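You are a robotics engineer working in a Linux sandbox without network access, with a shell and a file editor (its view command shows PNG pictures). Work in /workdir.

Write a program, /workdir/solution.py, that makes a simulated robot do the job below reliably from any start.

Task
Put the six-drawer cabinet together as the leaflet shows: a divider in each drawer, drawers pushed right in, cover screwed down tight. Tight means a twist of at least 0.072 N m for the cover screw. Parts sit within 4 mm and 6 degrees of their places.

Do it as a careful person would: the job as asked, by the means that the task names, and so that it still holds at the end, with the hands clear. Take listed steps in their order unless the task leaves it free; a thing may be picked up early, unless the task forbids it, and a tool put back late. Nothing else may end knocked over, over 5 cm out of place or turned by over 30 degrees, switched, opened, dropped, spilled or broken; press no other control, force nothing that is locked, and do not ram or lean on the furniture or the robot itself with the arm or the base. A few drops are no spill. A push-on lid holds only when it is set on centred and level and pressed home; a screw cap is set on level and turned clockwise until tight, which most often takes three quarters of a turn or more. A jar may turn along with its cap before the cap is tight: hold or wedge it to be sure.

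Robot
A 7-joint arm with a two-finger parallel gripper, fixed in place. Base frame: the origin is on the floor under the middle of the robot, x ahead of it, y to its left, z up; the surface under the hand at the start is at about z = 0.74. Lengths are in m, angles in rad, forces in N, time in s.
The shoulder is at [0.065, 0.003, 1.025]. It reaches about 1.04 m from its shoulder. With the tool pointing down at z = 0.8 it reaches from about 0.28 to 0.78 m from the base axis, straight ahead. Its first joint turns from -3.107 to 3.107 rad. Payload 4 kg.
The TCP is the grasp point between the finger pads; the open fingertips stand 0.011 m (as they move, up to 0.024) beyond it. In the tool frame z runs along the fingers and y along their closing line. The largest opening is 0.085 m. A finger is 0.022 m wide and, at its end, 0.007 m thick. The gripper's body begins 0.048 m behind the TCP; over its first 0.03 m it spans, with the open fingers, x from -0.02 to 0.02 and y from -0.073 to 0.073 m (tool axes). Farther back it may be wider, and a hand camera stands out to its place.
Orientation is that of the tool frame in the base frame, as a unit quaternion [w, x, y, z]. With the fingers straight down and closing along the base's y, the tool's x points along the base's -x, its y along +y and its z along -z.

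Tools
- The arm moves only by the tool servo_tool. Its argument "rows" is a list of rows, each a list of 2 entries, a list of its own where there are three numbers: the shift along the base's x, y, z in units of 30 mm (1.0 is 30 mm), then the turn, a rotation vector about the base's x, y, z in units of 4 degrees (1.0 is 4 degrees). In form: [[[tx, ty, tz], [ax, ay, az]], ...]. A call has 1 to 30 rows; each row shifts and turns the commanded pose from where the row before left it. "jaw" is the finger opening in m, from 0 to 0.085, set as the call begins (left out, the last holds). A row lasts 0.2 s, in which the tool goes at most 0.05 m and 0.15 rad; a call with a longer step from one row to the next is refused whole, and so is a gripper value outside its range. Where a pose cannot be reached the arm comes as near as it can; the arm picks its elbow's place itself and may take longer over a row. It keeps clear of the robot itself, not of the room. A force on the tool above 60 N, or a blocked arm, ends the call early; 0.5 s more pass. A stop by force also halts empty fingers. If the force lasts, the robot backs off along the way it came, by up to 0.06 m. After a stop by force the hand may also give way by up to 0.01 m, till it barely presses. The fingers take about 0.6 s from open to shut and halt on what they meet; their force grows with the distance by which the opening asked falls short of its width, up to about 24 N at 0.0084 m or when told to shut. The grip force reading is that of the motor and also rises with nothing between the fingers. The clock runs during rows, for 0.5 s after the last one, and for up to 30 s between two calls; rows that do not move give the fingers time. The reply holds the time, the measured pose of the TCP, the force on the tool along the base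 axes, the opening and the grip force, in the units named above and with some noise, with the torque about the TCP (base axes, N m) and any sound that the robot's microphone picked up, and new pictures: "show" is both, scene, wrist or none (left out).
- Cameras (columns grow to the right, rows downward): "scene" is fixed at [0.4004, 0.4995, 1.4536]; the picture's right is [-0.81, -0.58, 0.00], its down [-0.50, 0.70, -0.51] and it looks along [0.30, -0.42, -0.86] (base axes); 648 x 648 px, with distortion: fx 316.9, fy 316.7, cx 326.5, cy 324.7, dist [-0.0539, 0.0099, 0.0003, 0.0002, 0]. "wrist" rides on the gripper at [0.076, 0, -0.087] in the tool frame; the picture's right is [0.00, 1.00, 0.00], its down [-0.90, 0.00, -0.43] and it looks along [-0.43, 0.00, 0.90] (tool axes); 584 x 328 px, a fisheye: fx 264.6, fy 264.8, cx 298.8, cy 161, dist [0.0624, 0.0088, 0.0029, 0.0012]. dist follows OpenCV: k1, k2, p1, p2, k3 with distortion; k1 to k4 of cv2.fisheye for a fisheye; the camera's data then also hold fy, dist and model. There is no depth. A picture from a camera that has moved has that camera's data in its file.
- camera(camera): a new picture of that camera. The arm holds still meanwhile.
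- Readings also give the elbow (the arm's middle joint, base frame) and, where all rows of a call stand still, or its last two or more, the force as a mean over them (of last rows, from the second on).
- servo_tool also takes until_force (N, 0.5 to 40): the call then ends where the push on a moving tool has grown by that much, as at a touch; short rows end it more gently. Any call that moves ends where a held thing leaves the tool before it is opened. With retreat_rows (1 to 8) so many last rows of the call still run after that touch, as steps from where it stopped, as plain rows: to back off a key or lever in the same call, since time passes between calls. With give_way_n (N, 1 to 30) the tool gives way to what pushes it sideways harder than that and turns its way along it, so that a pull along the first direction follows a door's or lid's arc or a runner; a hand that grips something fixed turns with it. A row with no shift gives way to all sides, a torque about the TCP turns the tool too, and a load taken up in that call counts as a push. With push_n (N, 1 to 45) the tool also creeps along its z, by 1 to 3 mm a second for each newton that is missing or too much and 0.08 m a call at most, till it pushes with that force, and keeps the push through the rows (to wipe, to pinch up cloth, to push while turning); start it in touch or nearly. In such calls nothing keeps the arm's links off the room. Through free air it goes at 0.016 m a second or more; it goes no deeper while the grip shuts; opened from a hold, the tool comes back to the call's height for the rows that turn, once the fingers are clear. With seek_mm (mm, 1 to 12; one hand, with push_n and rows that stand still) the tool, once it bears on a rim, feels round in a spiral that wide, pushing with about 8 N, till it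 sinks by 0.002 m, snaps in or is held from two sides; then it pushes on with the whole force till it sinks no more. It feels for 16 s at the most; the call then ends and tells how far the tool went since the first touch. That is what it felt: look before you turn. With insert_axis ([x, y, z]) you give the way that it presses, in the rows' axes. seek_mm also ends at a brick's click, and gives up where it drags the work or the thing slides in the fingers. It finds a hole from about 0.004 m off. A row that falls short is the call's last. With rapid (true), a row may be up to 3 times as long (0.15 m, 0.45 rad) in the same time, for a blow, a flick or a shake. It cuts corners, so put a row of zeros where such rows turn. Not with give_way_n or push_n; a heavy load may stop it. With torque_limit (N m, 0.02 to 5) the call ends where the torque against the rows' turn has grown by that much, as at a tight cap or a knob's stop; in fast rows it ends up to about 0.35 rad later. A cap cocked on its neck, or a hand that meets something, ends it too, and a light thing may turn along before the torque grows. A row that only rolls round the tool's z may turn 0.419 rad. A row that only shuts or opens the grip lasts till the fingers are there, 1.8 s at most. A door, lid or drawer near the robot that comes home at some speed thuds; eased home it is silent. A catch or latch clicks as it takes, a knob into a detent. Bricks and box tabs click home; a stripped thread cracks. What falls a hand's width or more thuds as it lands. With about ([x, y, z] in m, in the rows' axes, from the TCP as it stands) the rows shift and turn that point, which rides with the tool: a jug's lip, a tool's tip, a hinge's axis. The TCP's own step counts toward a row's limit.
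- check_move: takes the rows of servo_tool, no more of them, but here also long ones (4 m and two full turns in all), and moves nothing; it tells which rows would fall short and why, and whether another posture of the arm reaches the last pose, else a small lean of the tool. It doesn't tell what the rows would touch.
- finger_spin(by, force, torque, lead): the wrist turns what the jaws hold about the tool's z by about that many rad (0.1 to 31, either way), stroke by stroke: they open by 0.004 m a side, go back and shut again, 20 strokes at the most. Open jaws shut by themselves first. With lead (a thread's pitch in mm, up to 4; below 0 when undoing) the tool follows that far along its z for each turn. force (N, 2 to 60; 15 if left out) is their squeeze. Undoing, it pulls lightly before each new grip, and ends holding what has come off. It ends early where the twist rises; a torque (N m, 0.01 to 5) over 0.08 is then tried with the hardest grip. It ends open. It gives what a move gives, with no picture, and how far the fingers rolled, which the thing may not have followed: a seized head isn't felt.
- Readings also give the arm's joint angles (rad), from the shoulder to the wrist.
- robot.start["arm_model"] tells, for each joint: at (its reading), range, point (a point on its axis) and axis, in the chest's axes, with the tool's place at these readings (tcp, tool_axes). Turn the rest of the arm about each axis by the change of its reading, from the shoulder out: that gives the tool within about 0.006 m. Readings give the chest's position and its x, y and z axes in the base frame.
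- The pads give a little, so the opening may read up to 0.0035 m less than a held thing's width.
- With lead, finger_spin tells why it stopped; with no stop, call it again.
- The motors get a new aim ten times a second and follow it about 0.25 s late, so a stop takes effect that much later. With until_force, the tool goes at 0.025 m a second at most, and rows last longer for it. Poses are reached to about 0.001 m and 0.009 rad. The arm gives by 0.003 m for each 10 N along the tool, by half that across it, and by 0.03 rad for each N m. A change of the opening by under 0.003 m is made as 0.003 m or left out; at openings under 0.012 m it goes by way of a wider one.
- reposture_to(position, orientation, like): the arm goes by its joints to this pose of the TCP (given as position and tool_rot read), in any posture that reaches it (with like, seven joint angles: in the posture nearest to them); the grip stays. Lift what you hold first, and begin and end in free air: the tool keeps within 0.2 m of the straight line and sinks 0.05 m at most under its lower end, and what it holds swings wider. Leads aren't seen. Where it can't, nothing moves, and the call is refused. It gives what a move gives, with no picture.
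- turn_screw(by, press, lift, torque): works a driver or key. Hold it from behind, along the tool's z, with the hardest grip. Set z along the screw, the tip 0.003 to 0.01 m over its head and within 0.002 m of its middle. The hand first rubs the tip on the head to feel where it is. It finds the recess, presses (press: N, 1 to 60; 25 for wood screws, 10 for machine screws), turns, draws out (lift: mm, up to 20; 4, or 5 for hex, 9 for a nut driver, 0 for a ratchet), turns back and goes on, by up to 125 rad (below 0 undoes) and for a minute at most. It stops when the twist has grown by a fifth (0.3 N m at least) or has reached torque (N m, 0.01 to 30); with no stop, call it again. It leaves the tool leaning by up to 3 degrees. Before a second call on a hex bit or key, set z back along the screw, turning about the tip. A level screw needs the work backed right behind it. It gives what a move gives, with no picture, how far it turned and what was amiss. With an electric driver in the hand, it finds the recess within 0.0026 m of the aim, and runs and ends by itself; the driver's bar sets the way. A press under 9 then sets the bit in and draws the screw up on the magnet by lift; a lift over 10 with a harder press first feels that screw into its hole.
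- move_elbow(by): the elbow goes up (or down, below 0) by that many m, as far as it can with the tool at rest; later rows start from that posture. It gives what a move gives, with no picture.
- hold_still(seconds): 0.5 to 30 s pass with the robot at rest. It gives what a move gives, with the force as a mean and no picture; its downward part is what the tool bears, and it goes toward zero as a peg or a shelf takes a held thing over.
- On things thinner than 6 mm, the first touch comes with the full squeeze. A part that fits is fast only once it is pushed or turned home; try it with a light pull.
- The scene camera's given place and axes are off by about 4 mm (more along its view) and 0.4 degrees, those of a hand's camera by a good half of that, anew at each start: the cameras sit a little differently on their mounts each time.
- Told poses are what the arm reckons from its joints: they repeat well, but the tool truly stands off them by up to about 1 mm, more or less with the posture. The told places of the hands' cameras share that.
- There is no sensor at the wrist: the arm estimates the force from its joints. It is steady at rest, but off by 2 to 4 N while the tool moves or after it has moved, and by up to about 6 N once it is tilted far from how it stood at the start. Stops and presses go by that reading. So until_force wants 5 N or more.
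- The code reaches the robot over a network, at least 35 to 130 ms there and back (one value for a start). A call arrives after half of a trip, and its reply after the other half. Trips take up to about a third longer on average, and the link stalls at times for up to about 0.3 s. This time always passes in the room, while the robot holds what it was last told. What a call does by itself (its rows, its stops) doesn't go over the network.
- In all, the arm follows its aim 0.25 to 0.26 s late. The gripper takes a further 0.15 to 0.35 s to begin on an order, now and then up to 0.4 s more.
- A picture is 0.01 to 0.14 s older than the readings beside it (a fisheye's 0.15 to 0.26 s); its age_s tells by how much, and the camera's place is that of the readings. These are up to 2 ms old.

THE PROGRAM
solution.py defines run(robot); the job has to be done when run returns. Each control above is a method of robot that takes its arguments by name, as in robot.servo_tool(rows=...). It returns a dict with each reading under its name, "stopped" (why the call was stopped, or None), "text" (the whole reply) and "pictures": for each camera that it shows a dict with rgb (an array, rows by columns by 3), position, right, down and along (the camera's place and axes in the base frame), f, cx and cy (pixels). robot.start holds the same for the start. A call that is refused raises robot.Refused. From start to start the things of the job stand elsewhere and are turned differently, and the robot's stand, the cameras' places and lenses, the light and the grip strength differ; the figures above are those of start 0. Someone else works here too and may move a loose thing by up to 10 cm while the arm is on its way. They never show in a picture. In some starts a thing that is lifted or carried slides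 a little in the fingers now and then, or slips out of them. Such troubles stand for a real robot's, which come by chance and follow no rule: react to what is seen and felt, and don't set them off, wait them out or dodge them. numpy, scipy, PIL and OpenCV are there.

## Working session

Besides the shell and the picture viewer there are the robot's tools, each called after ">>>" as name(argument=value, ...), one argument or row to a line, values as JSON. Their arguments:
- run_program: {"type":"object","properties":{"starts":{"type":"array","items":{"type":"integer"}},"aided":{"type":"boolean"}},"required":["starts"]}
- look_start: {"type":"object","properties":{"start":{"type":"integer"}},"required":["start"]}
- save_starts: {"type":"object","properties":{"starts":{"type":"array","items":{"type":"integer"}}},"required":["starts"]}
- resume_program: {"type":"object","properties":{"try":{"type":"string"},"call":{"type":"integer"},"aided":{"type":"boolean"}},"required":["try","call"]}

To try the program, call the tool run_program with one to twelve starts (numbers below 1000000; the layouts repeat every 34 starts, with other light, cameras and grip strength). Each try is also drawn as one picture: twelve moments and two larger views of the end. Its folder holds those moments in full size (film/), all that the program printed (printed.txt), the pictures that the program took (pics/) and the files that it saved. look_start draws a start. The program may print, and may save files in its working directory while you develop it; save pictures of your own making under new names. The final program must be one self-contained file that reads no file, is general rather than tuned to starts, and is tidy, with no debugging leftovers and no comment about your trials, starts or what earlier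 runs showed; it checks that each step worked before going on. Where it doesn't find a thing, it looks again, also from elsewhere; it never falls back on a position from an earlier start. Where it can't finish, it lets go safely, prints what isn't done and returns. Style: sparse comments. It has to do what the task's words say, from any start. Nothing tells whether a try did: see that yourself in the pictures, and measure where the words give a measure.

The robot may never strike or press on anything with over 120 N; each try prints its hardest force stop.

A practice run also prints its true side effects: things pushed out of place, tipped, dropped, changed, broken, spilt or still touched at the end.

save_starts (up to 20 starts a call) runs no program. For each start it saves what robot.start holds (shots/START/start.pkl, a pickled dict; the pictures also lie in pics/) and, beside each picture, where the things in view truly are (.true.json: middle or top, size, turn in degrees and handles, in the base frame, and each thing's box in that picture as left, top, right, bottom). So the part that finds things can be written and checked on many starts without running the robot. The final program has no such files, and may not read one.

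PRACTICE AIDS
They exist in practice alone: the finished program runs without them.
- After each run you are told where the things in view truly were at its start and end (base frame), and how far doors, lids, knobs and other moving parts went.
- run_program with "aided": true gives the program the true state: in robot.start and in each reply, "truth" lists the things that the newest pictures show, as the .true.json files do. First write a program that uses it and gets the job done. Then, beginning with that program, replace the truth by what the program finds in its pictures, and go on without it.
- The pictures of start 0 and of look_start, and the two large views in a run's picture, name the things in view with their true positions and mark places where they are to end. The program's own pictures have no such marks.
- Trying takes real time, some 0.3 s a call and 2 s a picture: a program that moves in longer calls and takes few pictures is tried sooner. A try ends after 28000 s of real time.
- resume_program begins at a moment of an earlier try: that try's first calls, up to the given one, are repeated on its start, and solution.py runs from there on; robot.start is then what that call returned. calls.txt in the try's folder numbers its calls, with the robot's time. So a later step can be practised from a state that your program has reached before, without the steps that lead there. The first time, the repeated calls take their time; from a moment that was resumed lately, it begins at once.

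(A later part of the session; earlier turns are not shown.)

View /workdir/v/a.png

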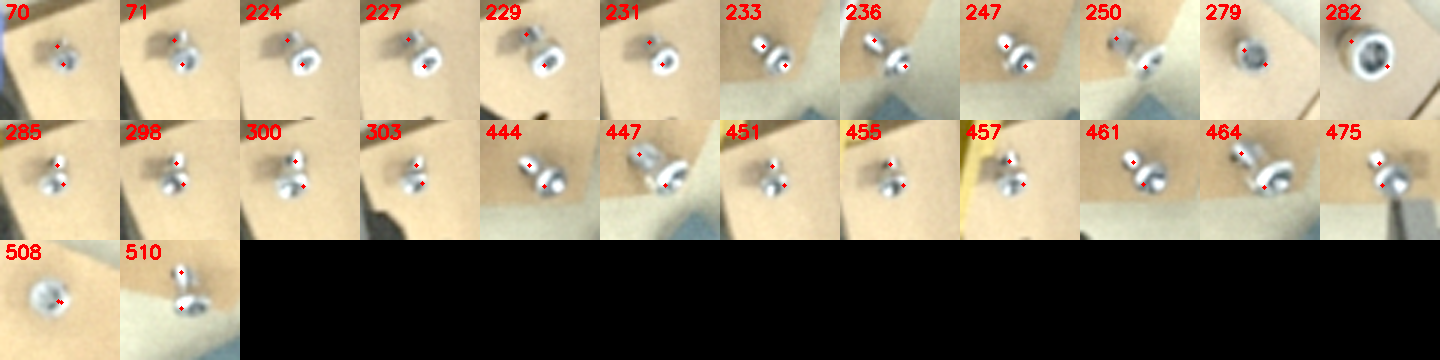

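```bash
cd /workdir && ls && wc -l src/*.py && cat build.sh
```

```text
build.sh
dev
pics
runs
shots
solution.py
src
start0
v
   203 src/a_geom.py
   156 src/b_arm.py
   213 src/c_parts.py
   415 src/d_sight.py
   128 src/e_map.py
   659 src/f_cell.py
   304 src/g_job.py
  2078 total
#!/bin/bash
# build.sh final | dev [extra.py]
cd /workdir
if [ "$1" = final ]; then cat src/*.py > solution.py; else (cat src/*.py; echo "VERBOSE = ${V:-0}"; cat dev/wrap.py $2) > solution.py; fi
python -c "import ast;ast.parse(open('solution.py').read())" && wc -l solution.py
```

```bash
cd /workdir && cat src/a_geom.py src/b_arm.py
```

```text
"""Assembles the six-drawer cabinet: parts are located by fitting box models to the wrist camera's pictures."""
import copy
import functools
import itertools

import cv2
import numpy as np
from numpy.linalg import inv
from scipy import ndimage
from scipy.spatial import cKDTree
from scipy.spatial.transform import Rotation

MM = 1e-3
DEG = np.pi / 180
UP = np.array([0.0, 0.0, 1.0])


# ---------------------------------------------------------------- poses (4 x 4 matrices)

def pose(at=(0, 0, 0), axes=None):
    T = np.eye(4)
    T[:3, 3] = at
    if axes is not None:
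        T[:3, :3] = axes
    return T


def shift(x=0.0, y=0.0, z=0.0):
    return pose((x, y, z))


def turn(x=0.0, y=0.0, z=0.0):
    return pose(axes=cv2.Rodrigues(np.array([x, y, z], float))[0])


def flat(x, y, z, yaw):
    return shift(x, y, z) @ turn(z=yaw)


def apply(T, points):
    return np.asarray(points) @ T[:3, :3].T + T[:3, 3]


def rotvec(T):
    return Rotation.from_matrix(T[:3, :3]).as_rotvec()


def yaw_of(T):
    return np.arctan2(T[1, 0] - T[0, 1], T[0, 0] + T[1, 1])


def wrap(angle):
    return (angle + np.pi) % (2 * np.pi) - np.pi


def unit(v):
    return v / np.maximum(np.linalg.norm(v, axis=-1, keepdims=True), 1e-12)


def gap(A, B):
    """Distance and angle between two poses."""
    return np.linalg.norm(A[:3, 3] - B[:3, 3]), np.linalg.norm(rotvec(inv(A) @ B))


def step_to(A, B):
    """The shift and the turn that lead from pose A to pose B, in the axes of A."""
    return np.r_[apply(inv(A), B[:3, 3]), rotvec(inv(A) @ B)]


def nudge(T, step, pivot):
    """T shifted by step[:3] and turned by step[3:], both in the axes of the pose pivot."""
    return pivot @ pose(step[:3]) @ turn(*step[3:]) @ inv(pivot) @ T


DOWN, ABOUT = turn(y=np.pi), turn(z=np.pi)
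MOUNT = pose((0.0756, 0.0, -0.0868), np.array([[0, -0.90260, -0.43048], [1, 0, 0], [0, -0.43048, 0.90260]]))


# ---------------------------------------------------------------- shapes

class Shape:
    """Boxes (x0, x1, y0, y1, z0, z1) and level rings (x, y, z, radius) in mm, with points along their edges."""

    def __init__(self, boxes, rings=(), hidden=(), step=2.5):
        drawn = np.sort(np.array(boxes, float).reshape(-1, 3, 2), axis=2) * MM
        self.boxes = np.concatenate([drawn, np.sort(np.array(hidden, float).reshape(-1, 3, 2), axis=2) * MM])
        self.low, self.high = self.boxes[:, :, 0].min(0), self.boxes[:, :, 1].max(0)
        self.centre = (self.low + self.high) / 2
        points, tangents = [], []
        for box, axis in itertools.product(drawn, range(3)):
            length = box[axis, 1] - box[axis, 0]
            if length < 4 * MM and len(drawn) > 1:
                continue
            count = max(3, int(length / step / MM) + 1)
            spots = np.linspace(0.4, 0.6, 7) if length < 4 * MM else np.linspace(0, 1, count)[1:-1]
            a, b = np.delete(np.eye(3), axis, 0)
            for i, j in itertools.product((0, 1), repeat=2):
                line = np.outer(box[axis, 0] + length * spots, np.eye(3)[axis])
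                line += a * (box[:, i] @ a) + b * (box[:, j] @ b)
                filled = [inside(self.boxes, line + 5e-5 * (u * a + v * b)) for u in (-1, 1) for v in (-1, 1)]
                line = line[np.sum(filled, 0) % 2 == 1]
                points.append(line)
                tangents.append(np.tile(np.eye(3)[axis] * length, (len(line), 1)))
        for x, y, z, radius in rings:
            t = np.arange(12) * np.pi / 6
            points.append(np.c_[x + radius * np.cos(t), y + radius * np.sin(t), z + 0 * t] * MM)
            tangents.append(np.c_[-np.sin(t), np.cos(t), 0 * t] * radius * MM)
        self.points, self.tangents = np.concatenate(points), np.concatenate(tangents)
        self.corners = np.array(list(itertools.product(*zip(self.low, self.high))))
        self.skin = np.concatenate([self.points] + [list(itertools.product(*box)) for box in self.boxes])

    def covers(self, points, margin=0.0):
        return ((points[:, :2] > self.low[:2] - margin) & (points[:, :2] < self.high[:2] + margin)).all(1)

    def apart(self, A, B):
        """How far the corners at one pose are from those at another, whichever way round."""
        return cKDTree(apply(A, self.corners)).query(apply(B, self.corners))[0].max()

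    def outline(self, eye):
        """The edge points in sight of the eye, with tangents as long as the edges run straight."""
        seen = ~hides(self.boxes, eye, self.points)
        return self.points[seen], self.tangents[seen]

    def only(self, chosen):
        part = copy.copy(self)
        part.points, part.tangents = self.points[chosen], self.tangents[chosen]
        return part

    def bearing(self, shape, T):
        """The shape together with another that stands square on it."""
        both, T = copy.copy(self), pose(T[:3, 3], np.round(T[:3, :3]))
        boxes = np.sort(apply(T, shape.boxes.transpose(0, 2, 1)).transpose(0, 2, 1), axis=2)
        both.boxes, both.points = np.concatenate([self.boxes, boxes]), np.concatenate([self.points, apply(T, shape.points)])
        both.tangents = np.concatenate([self.tangents, shape.tangents @ T[:3, :3].T])
        return both

    def marks(self):
        """The shape with only those edges that tell its front from its back."""
        return self.only(cKDTree(self.points * [-1, -1, 1]).query(self.points)[0] > 1.8 * MM)


class Turned(Shape):
    """Cylinders (radius, z0, z1 in mm) about the z axis."""

    def __init__(self, cylinders):
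        super().__init__([[-0.7 * r, 0.7 * r, -0.7 * r, 0.7 * r, z0, z1] for r, z0, z1 in cylinders])
        self.cylinders = np.array(cylinders) * MM

    def outline(self, eye):
        t = np.arctan2(eye[1], eye[0]) + np.arange(24) * np.pi / 12
        out, along = np.c_[np.cos(t), np.sin(t), 0 * t], np.c_[-np.sin(t), np.cos(t), 0 * t]
        points, tangents = [], []
        for radius, z0, z1 in self.cylinders:
            for z, faced in ((z0, eye[2] < z0), (z1, eye[2] > z1)):
                rim = np.flatnonzero((out @ eye > 0) != faced)[::1 + (radius < 3 * MM)]
                points.append(radius * out[rim] + z * UP)
                tangents.append(radius * along[rim])
            for side in out[[6, 18]]:
                points.append(radius * side + np.arange(z0 + MM, z1 - MM / 2, MM)[:, None] * UP)
                tangents.append(np.tile((z1 - z0) * UP, (len(points[-1]), 1)))
        points, tangents = np.concatenate(points), np.concatenate(tangents)
        seen = ~hides(self.boxes, eye, points) & ~hides(self.boxes, 2 * points.mean(0) - eye, points)
        return points[seen], tangents[seen]


class Lines:
    """Straight edges (two ends in mm) and their mirror images in y, never hidden."""

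    def __init__(self, ends):
        ends = np.concatenate([ends, np.array(ends) * [1, -1, 1]]) * MM
        self.points = np.concatenate([np.linspace(a, b, 6) for a, b in ends])
        self.tangents = np.repeat(ends[:, 1] - ends[:, 0], 6, 0)

    def outline(self, eye):
        return self.points, self.tangents


def inside(boxes, points, margin=0.0):
    p = points[:, None, :]
    return ((p > boxes[:, :, 0] - margin) & (p < boxes[:, :, 1] + margin)).all(2).any(1)


def hides(boxes, eye, points):
    """Which points the boxes hide from the eye."""
    hidden = np.zeros(len(points), bool)
    tried = hides(np.c_[boxes.min((0, 2)), boxes.max((0, 2))][None], eye, points) if len(boxes) > 1 else ~hidden
    ray = points[tried] - eye
    ray[ray == 0] = 1e-12
    end, slope = 1 - 3e-4 / np.linalg.norm(ray, axis=1), (1 / ray).T.copy()
    for box in boxes + [2e-5, -2e-5] - eye[:, None] if len(ray) else ():
        a, b = box[:, :1] * slope, box[:, 1:] * slope
        enter, leave = np.minimum(a, b).max(0), np.maximum(a, b).min(0)
        hidden[tried] |= (enter < leave) & (leave > 0) & (enter < end)
    return hidden


def mirrored(items, axes='x'):
    """Boxes together with their mirror images."""
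    items = [list(item) for item in items]
    for axis in axes:
        k = 2 * 'xy'.index(axis)
        items += [item[:k] + [-item[k + 1], -item[k]] + item[k + 2:] for item in items]
    return items


# ---------------------------------------------------------------- the arm

class Kinematics:
    def __init__(self, start):
        model, chest = start['arm_model'], np.array(start['chest axes'], float).T
        self.range = np.array(model['range'])
        self.points = np.array(model['point']) @ chest.T + start['chest position']
        self.axes = unit(np.array(model['axis']) @ chest.T)
        self.tool = pose(chest @ model['tcp'] + start['chest position'], chest @ np.array(model['tool_axes']).T)
        self.shoulder = np.r_[self.points[0, :2], self.points[1, 2]]
        self.hand = np.linalg.norm(self.tool[:3, 3] - self.points[5])
        self.span = np.linalg.norm(self.points[[3, 5]] - [self.shoulder, self.points[3]], axis=1).sum()

    def polar(self, p):
        d = p[:2] - self.shoulder[:2]
        return np.hypot(*d), np.arctan2(d[1], d[0])

    def spare(self, T):
        """How much farther the arm could stretch at this pose."""
        return self.span - np.linalg.norm(T[:3, 3] - self.hand * T[:3, 2] - self.shoulder)

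    def joints(self, T):
        """Joint angles for a pose, with the elbow up."""
        wrist = T[:3, 3] - self.hand * T[:3, 2]
        radius, bearing = self.polar(wrist)
        upper = np.linalg.norm(self.points[3] - self.shoulder)
        fore = self.span - upper
        d = min(np.linalg.norm(wrist - self.shoulder), self.span - 1e-4)
        elbow = np.arccos(np.clip((d * d - upper ** 2 - fore ** 2) / (2 * upper * fore), -1, 1))
        lift = np.arctan2(radius, wrist[2] - self.shoulder[2])
        lift -= np.arctan2(fore * np.sin(elbow), upper + fore * np.cos(elbow))
        R = inv(turn(z=bearing) @ turn(y=lift + elbow)) @ T @ turn(z=np.pi)
        return np.array([bearing, lift, 0, elbow, -np.arctan2(R[1, 2], R[0, 2]),
                         np.arccos(np.clip(R[2, 2], -1, 1)), -np.arctan2(R[2, 1], -R[2, 0])])

    def winding(self, T):
        """How far the tool is turned about its own axis, counted on beyond a half turn."""
        q = self.joints(T)
        back = np.pi * np.round(q[4] / np.pi) * (q[5] < 0.5)
        return q[0] + (q[4] - back) * np.cos(q[5]) + wrap(q[6] + back)

    def strain(self, T):
        """Grows from zero as a pose nears the arm's limits; over 1 it is hardly within reach."""
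        q = self.joints(T)
        margin = np.minimum(q - self.range[:, 0], self.range[:, 1] - q)
        return max(0, 1 - (self.spare(T) - 0.008) / 0.03, 1 - margin[[1, 3, 5]].min() / 0.25, 1.1 - margin[6] / 0.6,
                   1.5 - q[5] / 0.35, (abs(q[4]) - 1.4) / 0.6)


def lean_and_yaw(T):
    """A tool's orientation as a yaw from DOWN and a lean that follows it."""
    axis = np.cross(-UP, T[:3, 2])
    lean = unit(axis) * np.arctan2(np.linalg.norm(axis), -T[2, 2])
    return lean, yaw_of(turn(*-lean) @ T @ DOWN)


def tool_pose(at, yaw, lean=(0, 0, 0)):
    return pose(at) @ turn(*lean) @ turn(z=yaw) @ DOWN


class Arm:
    def __init__(self, robot):
        self.robot, self.kin, self.path = robot, Kinematics(robot.start), []
        self.note(robot.start)

    def note(self, reply, aim=None, free=False):
        """Takes in a reply. Rows go on from the commanded pose, which the measured one scatters about."""
        w, x, y, z = reply['tool_rot']
        self.tool = pose(reply['position'], Rotation.from_quat([x, y, z, w]).as_matrix())
        if aim is None or reply['stopped'] or gap(aim, self.tool)[0] > 6 * MM or gap(aim, self.tool)[1] > 3 * DEG:
            self.aim, self.readings = self.tool, 1
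        elif not free:
            self.aim = aim
        else:
            self.readings = min(self.readings + 1, 6)
            self.aim = nudge(aim, step_to(aim, self.tool) / self.readings, aim)
        self.joints, self.force = np.array(reply['joint angles']), np.array(reply['force'])
        self.width, self.stopped, self.reply = reply['width'], reply['stopped'], reply
        return reply

    def between(self, A, B, pace, spin):
        """Poses on the way from A to B; the wrist turns the way that its last joint allows."""
        (lean_a, yaw_a), (lean_b, yaw_b) = lean_and_yaw(A), lean_and_yaw(B)
        sweep = wrap(yaw_b - yaw_a)
        if abs(sweep) > 0.3:
            needed = self.kin.winding(B) - self.kin.winding(A)
            if gap(A, self.aim)[1] < DEG:
                needed -= 2 * np.pi * np.round((self.joints[6] - self.kin.joints(A)[6]) / (2 * np.pi))
            sweep = needed + wrap(sweep - needed)
        count = int(max(np.linalg.norm(B[:3, 3] - A[:3, 3]) / pace,
                        np.hypot(sweep, np.linalg.norm(lean_b - lean_a)) / spin)) + 1
        return [tool_pose(A[:3, 3] + t * (B[:3, 3] - A[:3, 3]), yaw_a + t * sweep, lean_a + t * (lean_b - lean_a))
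                for t in np.arange(1, count + 1) / count]

    def move(self, *goals, pace=0.04, spin=0.11, rest=0, show='none', **options):
        """Goes through the poses in straight lines; False if the arm was stopped on the way."""
        path = [self.aim]
        for goal in goals:
            path += self.between(path[-1], goal, pace, spin)
        self.path = path = path + path[-1:] * rest
        rows = [[((B[:3, 3] - A[:3, 3]) / 0.03).tolist(), (rotvec(B @ inv(A)) / (4 * DEG)).tolist()]
                for A, B in zip(path, path[1:])]
        for i in range(0, len(rows), 30):
            reply = self.robot.servo_tool(rows=rows[i:i + 30], show=show if i + 30 >= len(rows) else 'none', **options)
            end = path[min(i + 30, len(rows))]
            self.note(reply, end, bool(goals) and 'until_force' not in options)
            if not self.stopped and (gap(end, self.tool)[0] > 8 * MM or gap(end, self.tool)[1] > 4 * DEG):
                self.stopped = 'it fell short'
            if self.stopped:
                return False
        return True

    def way_back(self):
        """The last few poses that the tool has passed, the latest first."""
        passed = np.argmin([np.dot(gap(T, self.tool), (1, 0.2)) for T in self.path])
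        return self.path[max(0, passed - 4):passed][::-1]

    def settle(self, goal, points, tolerance):
        """The joints move in small jumps: eases the pose on till points that ride with the tool stand near their aims."""
        for _ in range(10):
            if np.linalg.norm((apply(goal, points) - apply(self.tool, points))[:, :2], axis=1).max() < tolerance:
                break
            self.move(nudge(self.aim, 0.3 * step_to(self.tool, goal), self.aim))

    def reposture(self, T):
        x, y, z, w = Rotation.from_matrix(T[:3, :3]).as_quat().tolist()
        self.note(self.robot.reposture_to(position=T[:3, 3].tolist(), orientation=[w, x, y, z],
                                          like=self.kin.joints(T).tolist()))

    def open(self, width, show='none'):
        return self.note(self.robot.servo_tool(rows=[[[0, 0, 0], [0, 0, 0]]], jaw=float(width), show=show), self.aim)

    def within_reach(self, T):
        """The pose, drawn toward the shoulder as far as the arm needs."""
        while self.kin.polar(T[:3, 3])[0] > 0.2 and (self.kin.spare(T) < 0.012
                                                     or self.kin.joints(T)[5] > self.kin.range[5, 1] - 0.08):
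            T = pose(0.004 * unit((self.kin.shoulder - T[:3, 3]) * [1, 1, 0])) @ T
        return T

    def route(self, goal, rise):
        """Poses that lead up, round the shoulder and over to the goal; rise tells how far a pose is too low."""
        def raised(T):
            return self.within_reach(shift(z=max(0, rise(T))) @ T)

        above = [raised(self.aim), raised(goal)]
        (radius_a, bearing_a), (radius_b, bearing_b) = (self.kin.polar(T[:3, 3]) for T in above)
        steps = self.between(*above, 0.03, 0.1)
        for i, T in enumerate(steps[:-1], 1):
            t = i / len(steps)
            radius = radius_a + t * (radius_b - radius_a)
            radius -= max(0, radius - 0.55) * min(1, abs(bearing_b - bearing_a) / 0.6) * np.sin(np.pi * t)
            bearing = bearing_a + t * (bearing_b - bearing_a)
            T[:2, 3] = self.kin.shoulder[:2] + radius * np.array([np.cos(bearing), np.sin(bearing)])
        return above[:1] + [raised(T) for T in steps] + [goal]
```

```bash
cd /workdir && cat src/c_parts.py
```

```text
# ---------------------------------------------------------------- the parts (mm, origin at the middle of the foot)

BAYS = (-0.057, 0.0, 0.057)
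DRAWER_HOME = -0.0003
SLIGHT = range(-20, 21, 10)
SLOTS = [(i - 2.5) * 34 for i in range(6)]
LANDS = [-102.6] + [y + side for y in SLOTS for side in (-2.2, 2.2)] + [102.6]

FRAME = Shape([[-100, 100, -57.8, 57.8, 4, 15.6]]
              + mirrored([[87.9, 100, -57.8, 57.8, 15.6, 88], [84.25, 87.9, -54.5, 48.5, 15.6, 49.8],
                          [27.2, 29.9, -53.75, 48.3, 15.6, 49.8]])
              + mirrored([[84.25, 87.9, 54.5, 57.8, 15.6, 88]], 'xy'),
              rings=[(x, 0, 88, 2.67) for x in (-94, 94)], hidden=mirrored([[92, 96, 38, 42, 88, 92]], 'xy'))
COVER = Shape([[-100, 100, -58, 58, 2, 7]], rings=[(x, y, 7, 2.65) for x in (-94, 94) for y in (-40, 0, 40)],
              hidden=[[-52, 52, -6, 6, 7, 44], [-80, 80, -45, 45, 0, 2]])
SHELF = Shape([[-87, 87, -51, 51, 0, 3.5]] + mirrored([[27.2, 29.9, -51, 51, 3.5, 36.8], [84.4, 87, -51, 51, 3.5, 36.8]]))
PANEL = Shape([[-87, 87, -1.8, 1.8, 0, 71]], step=5)
STAND = Shape([[-70, 70, -19.8, 19.8, 0, 5]] + mirrored([[-70, 70, 2.2, 19.8, 5, 20]], 'y'))
DRAWER = Shape([[-26, 26, -50, 50, 0, 3.3], [-11, 11, -63, -50, 4, 13.5]] + mirrored([[23.4, 26, -50, 50, 3.3, 32]])
               + mirrored([[-23.4, 23.4, 47.4, 50, 3.3, 32]], 'y'), hidden=mirrored([[20.5, 23.4, 2, 4.5, 3.3, 30]], 'xy'))
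DIVIDER = Shape([[-22.5, 22.5, -1.5, 1.5, 0, 27]], step=3)
RACK = Shape([[-29.8, 29.8, -102.6, 102.6, 0, 5], [-29.8, 29.8, 102.6, 145, 0, 12.9]]
             + [[-29.8, 29.8, a, b, 5, 13.6] for a, b in zip(LANDS[::2], LANDS[1::2])])
SCREW = Turned([(2.1, 0, 13.5), (4.15, 13.5, 17.5)])
HEAD = Turned([(4.15, 0, 0)])
PADS = Lines([[(-10.9, 42.6, -22), (-10.9, 42.6, 5)], [(-6, 42.6, 11), (6, 42.6, 11)], [(11, 45.5, 7.3), (11, 48, 7.3)],
              [(11, 44.1, -22), (11, 44.1, 5)], [(11, 49.2, -22), (11, 49.2, 5)], [(11, 45.5, -26.4), (11, 48, -26.4)]])


def fingertip(width):
    """How far the fingertips stand beyond the TCP."""
    return 0.0242 - 0.05715 * (1 - np.sqrt(1 - (width / 0.1143 - 0.087) ** 2))


def finger_boxes(width):
    half, tip = width * 500, fingertip(width) / MM
    boxes = mirrored([[-11.5, 11.5, half - 0.5, half + 8, tip - 38, tip + 0.5],
                      [-14, 14, half + 2, half + 17, tip - 48, tip - 22],
                      [-20, 20, 0.6 * half, half + 30, -48, tip - 42]], 'y') + [[-22, 22, -73, 73, -80, -48]]
    return np.array(boxes).reshape(-1, 3, 2) * MM


@functools.cache
def hand(width):
    """Boxes round the fingers, the gripper's body, the camera and the wrist, and points all over them."""
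    rear = np.array([[-42, 42, -48, 48, -170, -85], [42, 102, -40, 40, -130, -78], [-42, 42, -42, 42, -350, -190]])
    boxes = np.concatenate([finger_boxes(width), rear.reshape(-1, 3, 2) * MM])
    spots = [[np.linspace(a, b, 2 + int((b - a) / (0.007 - 0.12 * min(0, box[2, 1])))) for a, b in box] for box in boxes]
    return boxes, np.concatenate([list(itertools.product(*axes)) for axes in spots])


def contacts(shape, T, width, margins):
    """For each margin, how many points of a shape and of the hand, at pose T in its frame, are that near the other."""
    boxes, points = hand(width)
    points = apply(T, points)
    points = points[inside(np.c_[shape.low, shape.high][None], points, 0.015)]
    edges = apply(inv(T), shape.skin) if len(points) else points
    return np.array([inside(shape.boxes, points, margin).sum() + inside(boxes, edges, margin).sum() for margin in margins])


class Grip:
    """A pinch: the fingertips' pose in a part's frame, the thickness there, and what speaks against it."""

    def __init__(self, tip, width, cost, sort=None):
        self.width, self.opening, self.cost, self.sort = width, min(width + 0.015, 0.085), cost, sort
        self.pose = tip @ shift(z=-fingertip(width))

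    def suits(self, place, floor):
        """Whether the hand comes from above and clears the floor when the part has this pose."""
        T = place @ self.pose
        return T[2, 2] < -0.4 and (hand(self.width)[1] @ T[2, :3]).min() + T[2, 3] > floor - 0.7 * MM


def grips(at, yaws, thick, leans=(0,)):
    """Pinches from above with the fingertips at a point (mm), leaning about the closing line."""
    return [Grip(flat(*np.array(at) * MM, yaw * DEG) @ turn(y=lean * DEG) @ DOWN, thick * MM, abs(lean) / 25)
            for yaw in yaws for lean in leans]


def off_middle(z, thick, offset):
    """Pinches on a long part, moved toward one end so that the camera has that end in sight."""
    return [grips((side * offset(lean), 0, z), [90 + side * 90], thick, [lean])[0] for side in (-1, 1) for lean in SLIGHT]


@functools.cache
def pinches(kind):
    """Grips from all round across each of a kind's bars: deep, shallow, or with the tips flush with a far face."""
    found = []
    for bar, (axis, box, *skew) in enumerate(kind.bars):
        box, frame = np.reshape(box, (3, 2)) * MM, turn(z=sum(skew) * DEG) @ kind.bar_frame
        across, *plane = np.roll(np.eye(3), -'xyz'.index(axis), 0)
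        half, plane = np.ptp(box, axis=1) / 2, np.array(plane)
        face = np.array(list(itertools.product(np.arange(-29, 30, 2) / 30, repeat=2))) @ (plane * half)
        for angle in range(0, 360, 15):
            z = np.array([np.cos(angle * DEG), np.sin(angle * DEG)]) @ plane
            x = np.cross(across, z)
            for side in np.linspace(-1, 1, 11) * max((face @ x).max(), 0.018):
                strip = face[np.abs(face @ x - side) < 0.0105] @ z
                if not len(strip):
                    continue
                flush = [(abs(n) @ half - 0.0003 - side * (n @ x) - 0.011 * abs(n @ x)) / (n @ z)
                         for n in np.r_[plane, -plane] if n @ z > 0.3]
                for depth in {round(min(d, strip.min() + 0.016), 4) for d in flush + [1, strip.min() + 0.007]}:
                    area = np.sum(strip < depth) * np.prod(plane @ half) / (15 * MM) ** 2
                    tip = pose(box.mean(1) + side * x + depth * z, np.c_[x, across, z])
                    lever = np.linalg.norm(plane @ (tip[:3, 3] - apply(frame, kind.shape.centre)))
                    for back in (0, 1) if area > 3 else ():
                        cost = 1.2 / np.sqrt(area) + kind.heft * lever + abs(sum(skew)) / 150
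                        found.append(Grip(inv(frame) @ tip @ turn(z=back * np.pi),
                                          2 * half @ across, cost, (bar, angle, back)))
    return [grip for grip in found if kind.shape is SCREW
            or not any(contacts(kind.shape, grip.pose, width, [0]) for width in (grip.opening, grip.width + 0.0015))]


def resting(shape, *turns, sunk=0.0):
    """The shape after each of these turns (degrees about x and y), on the level z = 0 with its centre over the origin."""
    turns = [turn(x * DEG, y * DEG) for x, y in turns]
    return [shift(*-apply(R, shape.centre)[:2], -apply(R, shape.corners)[:, 2].min() - sunk) @ R for R in turns]


class Kind:
    """What a part looks like from above, how it is held to fit it, where else it can be pinched, and how it can rest.

    The stances come in ranks, the proper one first; those that are sunk stand in a slot of the holder.
    """

    def __init__(self, shape, colour, levels=(), holds=(), bars=(), stances=None, even=True, holder=None, heft=6):
        self.shape, self.colour, self.levels, self.grips, self.bars = shape, colour, levels, holds, bars
        self.even, self.holder, self.heft = even, holder, heft
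        self.foot = shape.boxes[0] if shape is DRAWER else np.c_[shape.low, shape.high]
        self.stances = stances or [[np.eye(4)]]
        self.bar_frame = LYING if shape is SCREW else np.eye(4)


def drawer_kind(colour):
    bars = [('x', [-26, 26, -50, 50, 0, 32]), ('z', [-26, 26, -50, 50, 0, 32]), ('x', [-11, 11, -63, -50, 4, 13.5])]
    bars += [('x', wall) for wall in mirrored([[23.4, 26, -50, 50, 0, 32]])]
    bars += [('y', wall) for wall in mirrored([[-26, 26, 47.4, 50, 0, 32]], 'y')]
    return Kind(DRAWER, colour, (0.003, 0.028), grips((0, -48.7, 18), (0, 180), 2.6), bars,
                [[np.eye(4)], resting(DRAWER, (0, 90), (0, -90), (-90, 0)), resting(DRAWER, (180, 0))], even=False)


LYING = shift(-0.0087, 0, 0.0021) @ turn(y=81 * DEG)
KINDS = {
    'frame': Kind(FRAME, 'teal', (0.015, 0.045), bars=[('x', [-29.9, 29.9, -40, 40, 15.6, 49.8])], even=False, heft=40),
    'cover': Kind(COVER, 'teal', (0.005,), off_middle(26, 12, lambda lean: 8 - 0.4 * lean),
                  [('y', [-50, 50, -6, 6, 20, 44]), ('z', [-100, 100, -58, 58, 2, 7])], heft=15),
    'blue drawer': drawer_kind('blue'),
    'yellow drawer': drawer_kind('yellow'),
    'rack': Kind(RACK, 'wood', (0.003, 0.015), even=False),
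    'stand': Kind(STAND, 'wood', (0.003, 0.015)),
    'shelf': Kind(SHELF, 'grey', (0.003, 0.015), grips((0, 0, 15), (90, 270), 59.8, SLIGHT),
                  [('x', [a, b, -51, 51, 0, 36.8])
                   for a, b in ((-29.9, 29.9), (27.2, 29.9), (-29.9, -27.2), (84.4, 87), (-87, -84.4))],
                  [[np.eye(4)], resting(SHELF, (90, 0), (-90, 0)), resting(SHELF, (180, 0))], heft=12),
    'back panel': Kind(PANEL, 'wood', (), off_middle(48, 3.6, lambda lean: max(0, 22 + 2.1 * lean)),
                       [(axis, [-87, 87, -1.8, 1.8, 0, 71]) for axis in 'yz'],
                       [resting(PANEL, (0, 0), (180, 0), sunk=0.014), resting(PANEL, (0, 90), (0, -90), sunk=0.014),
                        resting(PANEL, (90, 0), (-90, 0))], holder='stand', heft=12),
    'divider': Kind(DIVIDER, 'grey', (), grips((0, 0, 13), (0, 180), 3),
                    [(axis, [-22.5, 22.5, -1.5, 1.5, 0, 27]) for axis in 'xyz'],
                    [resting(DIVIDER, (0, 0), (180, 0), sunk=0.0055), resting(DIVIDER, (90, 0), (-90, 0))], holder='rack'),
    # A lying screw is taken by its head between the pads' corners, which leaves its tip free.
    'screw': Kind(SCREW, 'grey', (), grips((0, 0, 12.5), range(0, 360, 30), 8.5) + grips((-6.7, 0, 10.6), [0], 8.5, [-18]),
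                  [('y', [4, 9, -4.25, 4.25, 0, 6.5])]
                  + [('y', [-4, 4, -8.5, 8.5, 0, 4.2], skew) for skew in (-35, 35, -60, 60)],
                  [[LYING]]),
}
SEATS = {'stand': [shift(z=0.005)], 'rack': [shift(0, y * MM, 0.005) for y in SLOTS]}
TOPS = {'stand': 0.02, 'rack': 0.0136, 'cover': 0.007}


class Part:
    def __init__(self, name, place=np.eye(4), base=None):
        self.name, self.kind, self.shape, self.pose = name, KINDS[name], KINDS[name].shape, place
        self.base, self.load = None, []
        self.fallen, self.misses, self.tries = False, 0, []
        self.rest_on(base)

    def move_to(self, place):
        for part in self.load:
            part.move_to(place @ inv(self.pose) @ part.pose)
        self.pose = place

    def rest_on(self, base):
        if self.base:
            self.base.load.remove(self)
        self.base = base
        if base:
            base.load.append(self)

    def root(self):
        return self.base.root() if self.base else self

    def family(self):
        return [self] + [part for rider in self.load for part in rider.family()]

    def whole(self):
        shape = self.shape
        for part in self.family()[1:]:
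            if part.shape is not SCREW:
                shape = shape.bearing(part.shape, inv(self.pose) @ part.pose)
        return shape

    @property
    def fitted(self):
        return self.base is not None and self.base.name not in SEATS

    @property
    def centre(self):
        return apply(self.pose, self.shape.centre)
```

```bash
cd /workdir && sed -n 1,340p src/f_cell.py
```

```text
# ---------------------------------------------------------------- looking, taking and putting

class Mishap(Exception):
    """A step did not go as meant."""


class Slid(Mishap):
    """A part is not held as planned, but nothing else is amiss."""


def handful(ways, count, *ranks):
    """The cheapest ways whose grips suit a stance of each rank: so many, no two of one sort, or else all."""
    sorts = {}
    for way in sorted(ways, key=lambda way: way[0]):
        sort = way[1].sort if count else way[1]
        if sort not in sorts and all(any(way[1].suits(stance, 0) for stance in stances) for stances in ranks):
            sorts[sort] = way
    return list(sorts.values())[:count]


class Bench:
    """The arm with its camera, and what is known of the things on the table."""

    def __init__(self, robot):
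        self.robot, self.arm = robot, Arm(robot)
        self.mount, self.height = MOUNT, 0.74
        self.tone, self.plan, self.room, self.clutter, self.fixtures = None, None, None, None, None
        self.offsets = itertools.cycle((0, 9, -9))
        self.frame, rack, stand = Part('frame'), Part('rack'), Part('stand')
        self.kit = [self.frame, Part('cover')] + [Part(colour + ' drawer') for colour in ('blue', 'yellow') for _ in BAYS]
        self.kit += [rack, stand, Part('shelf'), Part('back panel', shift(z=0.005), stand)]
        self.kit += [Part('divider', shift(0, y * MM, 0.005), rack) for y in SLOTS]
        self.parts, self.worked = [], np.zeros((0, 1, 2), np.int32)
        self.held, self.hold, self.grip, self.span, self.origin = None, None, None, None, None

    def named(self, name):
        return [part for part in self.parts if part.name == name]

    def near(self, part):
        return [other for other in self.parts if other is not part and np.linalg.norm(other.centre - part.centre) < 0.3]

    def move(self, *goals, **options):
        arrived = self.arm.move(*goals, **options)
        part = self.held
        if part:
            part.move_to(self.arm.tool @ self.hold)
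            if self.arm.width < 0.4 * self.span:
                self.held = None
                self.lose(part, 'has slipped out')
        return arrived

    def lose(self, part, why):
        part.rest_on(None)
        part.fallen = True
        raise Mishap('the %s %s' % (part.name, why))

    def go(self, *goals, **options):
        if not self.move(*goals, **options):
            why = self.arm.stopped
            self.move(*self.arm.way_back(), pace=0.02)
            raise Mishap('the arm was stopped: %s' % why)

    def look(self, *goals, **options):
        self.go(*goals, rest=2, show='wrist', **options)
        return self.view()

    def view(self):
        return View(self.arm.reply, self.mount)

    def route(self, goal):
        """A way over everything on the table; a held part goes no higher than that needs."""
        if not self.held:
            return self.arm.route(goal, lambda T: self.height + 0.22 - T[2, 3])
        points = np.r_[hand(self.grip.width)[1][::5], apply(self.hold, self.held.shape.points[::5])]
        top = max(apply(part.pose, part.shape.corners)[:, 2].max() for part in self.parts if part is not self.held)

        def rise(T):
            need = max(top, self.height + 0.09) + 0.022 - apply(T, points)[:, 2].min()
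            while self.clutter.query(apply(shift(z=max(0, need)) @ T, points), distance_upper_bound=0.02)[0].min() < 1:
                need = max(0, need) + 0.02
            return need

        return self.arm.route(goal, rise)

    def camera_at(self, at, yaw, pitch):
        R = turn(z=yaw) @ turn(y=pitch * DEG) @ DOWN
        return self.arm.within_reach(pose(at - R[:3, :3] @ MOUNT[:3, 3]) @ R)

    def eye_on(self, point, distance, swing=0, pitch=20, above=-8):
        """A tool pose that shows a point so many degrees above the picture's middle, swung from the easiest side."""
        yaw = np.pi + self.arm.kin.polar(point)[1] + swing * DEG
        along = (turn(z=yaw) @ turn(y=(pitch + above) * DEG) @ DOWN @ MOUNT)[:3, 2]
        T = self.camera_at(point - distance * along, yaw, pitch)
        return T if pitch <= 0 or self.arm.kin.strain(T) < 0.9 else self.eye_on(point, distance, swing, pitch - 5, above)

    def scan(self):
        """Pictures of the whole table from high up, each time from other places."""
        views, offset = [], next(self.offsets)
        for bearing, radius, pitch in [(-35, 0.54, 30), (-10, 0.58, 35), (15, 0.58, 35), (38, 0.6, 37), (60, 0.54, 28),
                                       (65, 0.38, 16), (35, 0.48, 22), (20, 0.36, 15), (0, 0.48, 22), (-25, 0.38, 16)]:
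            bearing = (bearing + offset) * DEG
            at = np.r_[self.arm.kin.shoulder[:2] + radius * np.array([np.cos(bearing), np.sin(bearing)]), self.height + 0.4]
            goal = self.camera_at(at, np.pi + bearing, pitch)
            if not views:
                self.straighten(goal)
            views.append(self.look(goal, jaw=0.085))
        if self.tone is None:
            self.tone = table_tone(views)
        self.plan = Plan(views, self.height, self.tone)

    def straighten(self, goal):
        """Goes to a high pose and brings the elbow up there."""
        if self.arm.tool[2, 3] < self.height + 0.28:
            self.go(*self.route(goal))
        if np.abs(self.arm.joints - self.arm.kin.joints(self.arm.tool))[[0, 2]].max() > 0.5:
            self.arm.reposture(goal)

    def spot(self, shape, T, doubt):
        """Fits a standing shape to the pictures of the plan that show most of it; gives its pose and a score."""
        corners = apply(T, shape.corners)
        views = sorted(self.plan.views, key=lambda view: (-view.shows(corners, self.parts).sum(), gap(view.camera, T)[0]))
        T, share, _ = fit(shape, T, views[:4], doubt, others=self.parts)
        return T, share * min(1, 0.3 + self.plan.bare_round(shape, T))

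    def find(self, part):
        """Looks in the plan for a part, with what it bears: first where it was, then wherever its colours show."""
        kind, shape = part.kind, part.whole()
        size, middle = kind.foot[:2, 1] - kind.foot[:2, 0], kind.foot[:2].mean(1)
        T, score = self.spot(shape, part.pose, slack(5, 5, 0, rz=3)) if part.pose[2, 3] else (None, 0)
        if score < 0.42:
            for place in self.plan.oblongs({rider.kind.colour for rider in part.family()}, kind.levels, size, 6):
                if any(other.shape.covers(apply(inv(other.pose), place[None, :3, 3]))[0] for other in self.parts):
                    continue
                for along, half in itertools.product((0, -0.022, 0.022), [np.eye(4)] + [ABOUT] * (kind.shape is RACK)):
                    if score < 0.52 or half is ABOUT and not along:
                        guess = place @ half @ shift(*np.eye(2)[size.argmax()] * along - middle)
                        T, score = max((T, score), self.spot(shape, guess, slack(14, 14, 0, rz=8)), key=lambda r: r[1])
                if score > 0.52:
                    break
            if score > 0.3 and kind.shape in (FRAME, DRAWER) and facing(shape, T, self.plan.views, self.parts) < 0:
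                T = T @ ABOUT
        if score > 0.33:
            part.move_to(T)
            self.parts += part.family()
        return score

    def examine(self, part, spot, far_views=()):
        """Looks closely for a part that may lie anyhow near a spot; tells whether it is there."""
        self.parts = [other for other in self.parts if other not in part.family()]
        views = self.eyes_on(spot, 0.13 + np.linalg.norm(part.shape.high - part.shape.low) * 0.8, 4)
        T, merit = locate(part, views, list(far_views), spot, self.height, self.tone, self.parts)
        if merit < 0.5:
            return False
        centre = pose(apply(T, part.shape.centre))
        level = nudge(T, np.r_[0, 0, 0, np.cross(T[:3, :3] @ np.round(T[2, :3]), UP)], centre)
        level = shift(z=self.height - apply(level, part.shape.corners)[:, 2].min()) @ level
        part.fallen = True
        if np.abs(T[2, :3]).max() > 0.98 and np.abs(apply(level - T, part.shape.corners)).max() < 2 * MM:
            T = fit(part.shape, level, views, slack(1.5, 1.5, 0, rz=2), centre, self.parts)[0]
            part.fallen = bool(part.kind.holder) or T[2, 2] < 0.9
        for holder in self.named(part.kind.holder):
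            along = apply(inv(holder.pose), centre[:3, 3])[0]
            for seat in (holder.pose @ shift(along) @ seat for seat in SEATS[holder.name]):
                if abs(along) < 0.02 and part.shape.apart(seat, T) < 0.004:
                    T, part.fallen = seat, False
                    part.rest_on(holder)
        part.move_to(T)
        self.parts += part.family()
        return True

    def hunt(self, part):
        self.parts = [other for other in self.parts if other not in part.family()]
        self.clutter = self.plan.clutter(self.parts)
        spots = list(self.plan.strays(part, self.parts, self.fixtures or cKDTree([UP]), self.workplace(0.14))[:3])
        if part.fallen:
            spots.insert(1, np.r_[part.centre[:2], self.height + 0.03])
        return any(self.examine(part, spot, self.plan.views) for spot in spots)

    def workplace(self, margin):
        """The cells within the margin of the area where parts have stood."""
        for part in self.parts:
            corners = (apply(part.pose, part.shape.corners)[:, :2] - GRID[0, 0]) / CELL
            self.worked = cv2.convexHull(np.concatenate([self.worked, np.int32(corners[:, None, ::-1])]))
        if not len(self.worked):
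            raise Mishap('no part is to be seen')
        outside = cv2.fillConvexPoly(np.ones(GRID.shape[:2], np.uint8), self.worked, 0)
        return cv2.distanceTransform(outside, cv2.DIST_L2, 5) < margin / CELL

    def survey(self):
        """Locates all parts anew, and calibrates the camera on them whenever the frame has a new place."""
        self.scan()
        fallen = [part for part in self.kit if part.fallen]
        standing = [part for part in self.kit if not part.base and not part.fallen]
        self.parts = [part for part in self.parts if part.root() not in fallen]
        fallen = [part for part in fallen if self.hunt(part)]
        before, self.parts = self.frame.pose, [part for root in fallen for part in root.family()]
        for part in standing:
            self.find(part)
        if self.frame in self.parts and gap(before, self.frame.pose)[0] > 0.01:
            close = [self.look(*self.route(self.eye_on(self.frame.centre, 0.27, swing, pitch)))
                     for swing, pitch in ((-110, 10), (-40, 25), (40, 25), (110, 10))]
            self.mount, self.height = calibrate(self.plan.views + close, self.parts, self.mount, self.height)
            for part in self.parts:
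                if part.shape in (FRAME, DRAWER) and part in standing:
                    views = close if part is self.frame else close + self.plan.views
                    if facing(part.whole(), part.pose, views, self.near(part)) < 0:
                        part.move_to(part.pose @ ABOUT)
            self.plan = Plan(self.plan.views, self.height, self.tone)
            for part in standing:
                if part not in self.parts:
                    self.find(part)
        self.room = ndimage.binary_dilation(self.plan.top, iterations=10) & self.workplace(0.25) | self.workplace(0.1)
        self.room |= np.linalg.norm(GRID - self.arm.kin.shoulder[:2], axis=2) < 0.4
        for part in standing:
            if part not in self.parts and part.kind.grips:
                self.hunt(part)
        self.clutter = self.plan.clutter(self.parts)
        self.fixtures = self.fixtures or self.clutter

    def clash(self, T, width, part=None):
        """How much the hand at this pose would run into parts other than this one, or into space not seen to be free."""
        points = apply(T, hand(width)[1])
        hits, close = sum((contacts(other.shape, inv(other.pose) @ T, width, (-0.8 * MM, 2.5 * MM)) for other in self.parts
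                           if other is not part and np.linalg.norm(other.centre - T[:3, 3]) < 0.4), np.zeros(2))
        hits += np.sum((points[:, 2] < self.height - MM) | ~self.room[cells_under(points)])
        unknown = np.sum(self.clutter.query(points, distance_upper_bound=0.012)[0] < 1)
        return (3 * (hits > 0) + 0.05 * hits + 0.5 * (close > 0) + min(0.02 * close, 0.5)
                + 0.7 * (unknown > 0) + 0.02 * unknown)

    def strain(self, T):
        return max(self.arm.kin.strain(T), self.arm.kin.strain(shift(z=0.06) @ T))

    def roll(self, T):
        return abs(self.arm.kin.joints(T)[6])

    def eyes_on(self, point, distance, count=2):
        """Clear pictures of a point from different sides, as near as there is room."""
        options, chosen = [], []
        for far, swing, pitch in itertools.product((0, 0.04, 0.08, 0.13), range(-135, 136, 45), (-35, -12, 10)):
            T = self.eye_on(point, distance + far, swing, pitch, 9)
            eye = apply(T, self.mount[:3, 3])
            hidden = any(hides(part.shape.boxes, apply(inv(part.pose), eye), apply(inv(part.pose), [point + 0.005 * UP]))[0]
                         for part in self.parts if part.shape is not SCREW)
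            clash = self.clash(shift(z=-0.015) @ T, 0.05)
            cost = 10 * far + 2 * self.arm.kin.strain(T) ** 2 + 2 * hidden + 2 * clash
            if self.arm.kin.strain(T) < 1 and clash < 3:
                options.append((cost + abs(pitch) / 80, unit(eye - point), T))
        if not options:
            raise Mishap('there is no room to look closely')
        while len(chosen) < count:
            chosen.append(min(options, key=lambda option: option[0]
                              - 3 * min([np.linalg.norm(option[1] - other[1]) for other in chosen], default=0)))
        tour = sorted((option[2] for option in chosen), key=self.arm.kin.winding)
        return [self.look(*self.route(T), jaw=0.05) for T in tour]

    def ways_to(self, part, seats):
        """The grips that can bring a part to one of its seats, as (cost, grip, seat)."""
        ways = []
        for grip in part.kind.grips:
            costs = []
            for seat in seats:
                end = seat @ grip.pose
                if part.shape is SCREW:
                    extra = self.clash(end, grip.opening, part)
                else:
                    # From over a side wall the camera would not see into the cabinet.
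                    extra = 0.5 * (abs(apply(inv(self.frame.pose) @ end, MOUNT[:3, 3])[0]) > 0.1)
                if self.strain(end) <= 1:
                    costs.append((self.strain(end) + extra + grip.cost + 0.05 * self.roll(end), grip, seat))
            ways += sorted(costs, key=lambda way: way[0])[:1]
        return ways

    def choose(self, part, place, ways):
        """The cheapest of the ways for a part that has this pose."""
        options = []
        for cost, grip, end in ways:
            start = place @ grip.pose
            if grip.suits(place, self.height) and self.strain(start) <= 1:
                options.append((cost + self.strain(start) + 0.05 * self.roll(start), grip, end))
        best = np.inf, None, None
        for cost, grip, end in sorted(options, key=lambda option: option[0]):
            if cost < best[0]:
                start = place @ grip.pose
                cost += max(self.clash(T, grip.opening, part)
                            for T in (start, start @ shift(z=-0.055), shift(z=0.05) @ start))
                best = min(best, (cost, grip, end), key=lambda option: option[0])
        return best

    def measure(self, part, view, doubt):
        """Fits a standing part to a picture, first as one with all that it is joined to."""
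        root = part.root()
        others = [other for other in self.near(root) if other.root() is not root]
        if root.shape is SCREW and not view.shows(root.centre[None], others)[0]:
            return
        if root.shape is SCREW and root.pose[2, 2] < 0.5 and doubt[0] > 2 * MM:
            doubt = slack(1.5, 1.5, 0, rz=3)
            guesses = root.pose, lying_screw([view], np.r_[root.centre[:2], root.pose[2, 3] - LYING[2, 3]])[0]
            root.move_to(max(guesses, key=lambda T: fit(SCREW, T, [view], doubt, pose(apply(T, SCREW.centre)), others)[1]))
        T, share, count = fit(root.whole(), root.pose, [view], doubt, pose(root.centre), others)
        if share < 0.35 or count < 12:
            root.misses += 1
            if root.misses % 2 == 0 and (root.kind.grips or root.shape is STAND and root.load):
                self.lose((root.load or [root])[0], 'is not where it was')
            raise Mishap('the %s is not where it was' % root.name)
        root.move_to(T)
        if root.load:
            self.refine(part, view, slack(1, 1, 0, rz=0.7))

    def refine(self, part, view, doubt):
        T, share, count = fit(part.shape, part.pose, [view], doubt, others=self.near(part))
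        if share > 0.4 and count > 15:
            part.move_to(T)
        return share

    def measure_held(self, view, ends=True):
        part, grip = self.held, self.grip
        pivot, edge_on = view.tool @ shift(z=fingertip(grip.width) - 0.008), part.kind.holder and grip.width < 0.004
        if grip.sort and (edge_on or part.shape is SCREW):
            return
        T, others = view.tool @ self.hold, self.near(part)
        if edge_on:
            T, share, count = fit(part.shape, T, [view], slack(0, 1, 0, 0.3, 0, 0.8), pivot, others)
        elif part.shape is SCREW:
            close, wide = (fit(SCREW, T, [view], slack(x, 0.7, 0.5, 1.5, 3), pivot, others) for x in (1.5, 5))
            T, share, count = wide if wide[1] > close[1] + 0.15 else close
        else:
            T, share, count = fit_held(part.shape, T, view, pivot, others)
        if share < 0.3 and count > 12:
            raise Mishap('the %s is not in the hand as meant' % part.name)
        if edge_on and ends and abs(plate_end(part, T, view, self.tone)) > 2 * MM:
            raise Slid('the %s has slid in the fingers' % part.name)
        self.hold = inv(view.tool) @ T
        part.move_to(T)

    def sight(self, part, grip):
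        """Goes over a part and makes sure of its pose from there."""
        aside = 0.03 if part.kind.holder and part.base else 0
        if aside and part.shape is PANEL:
```

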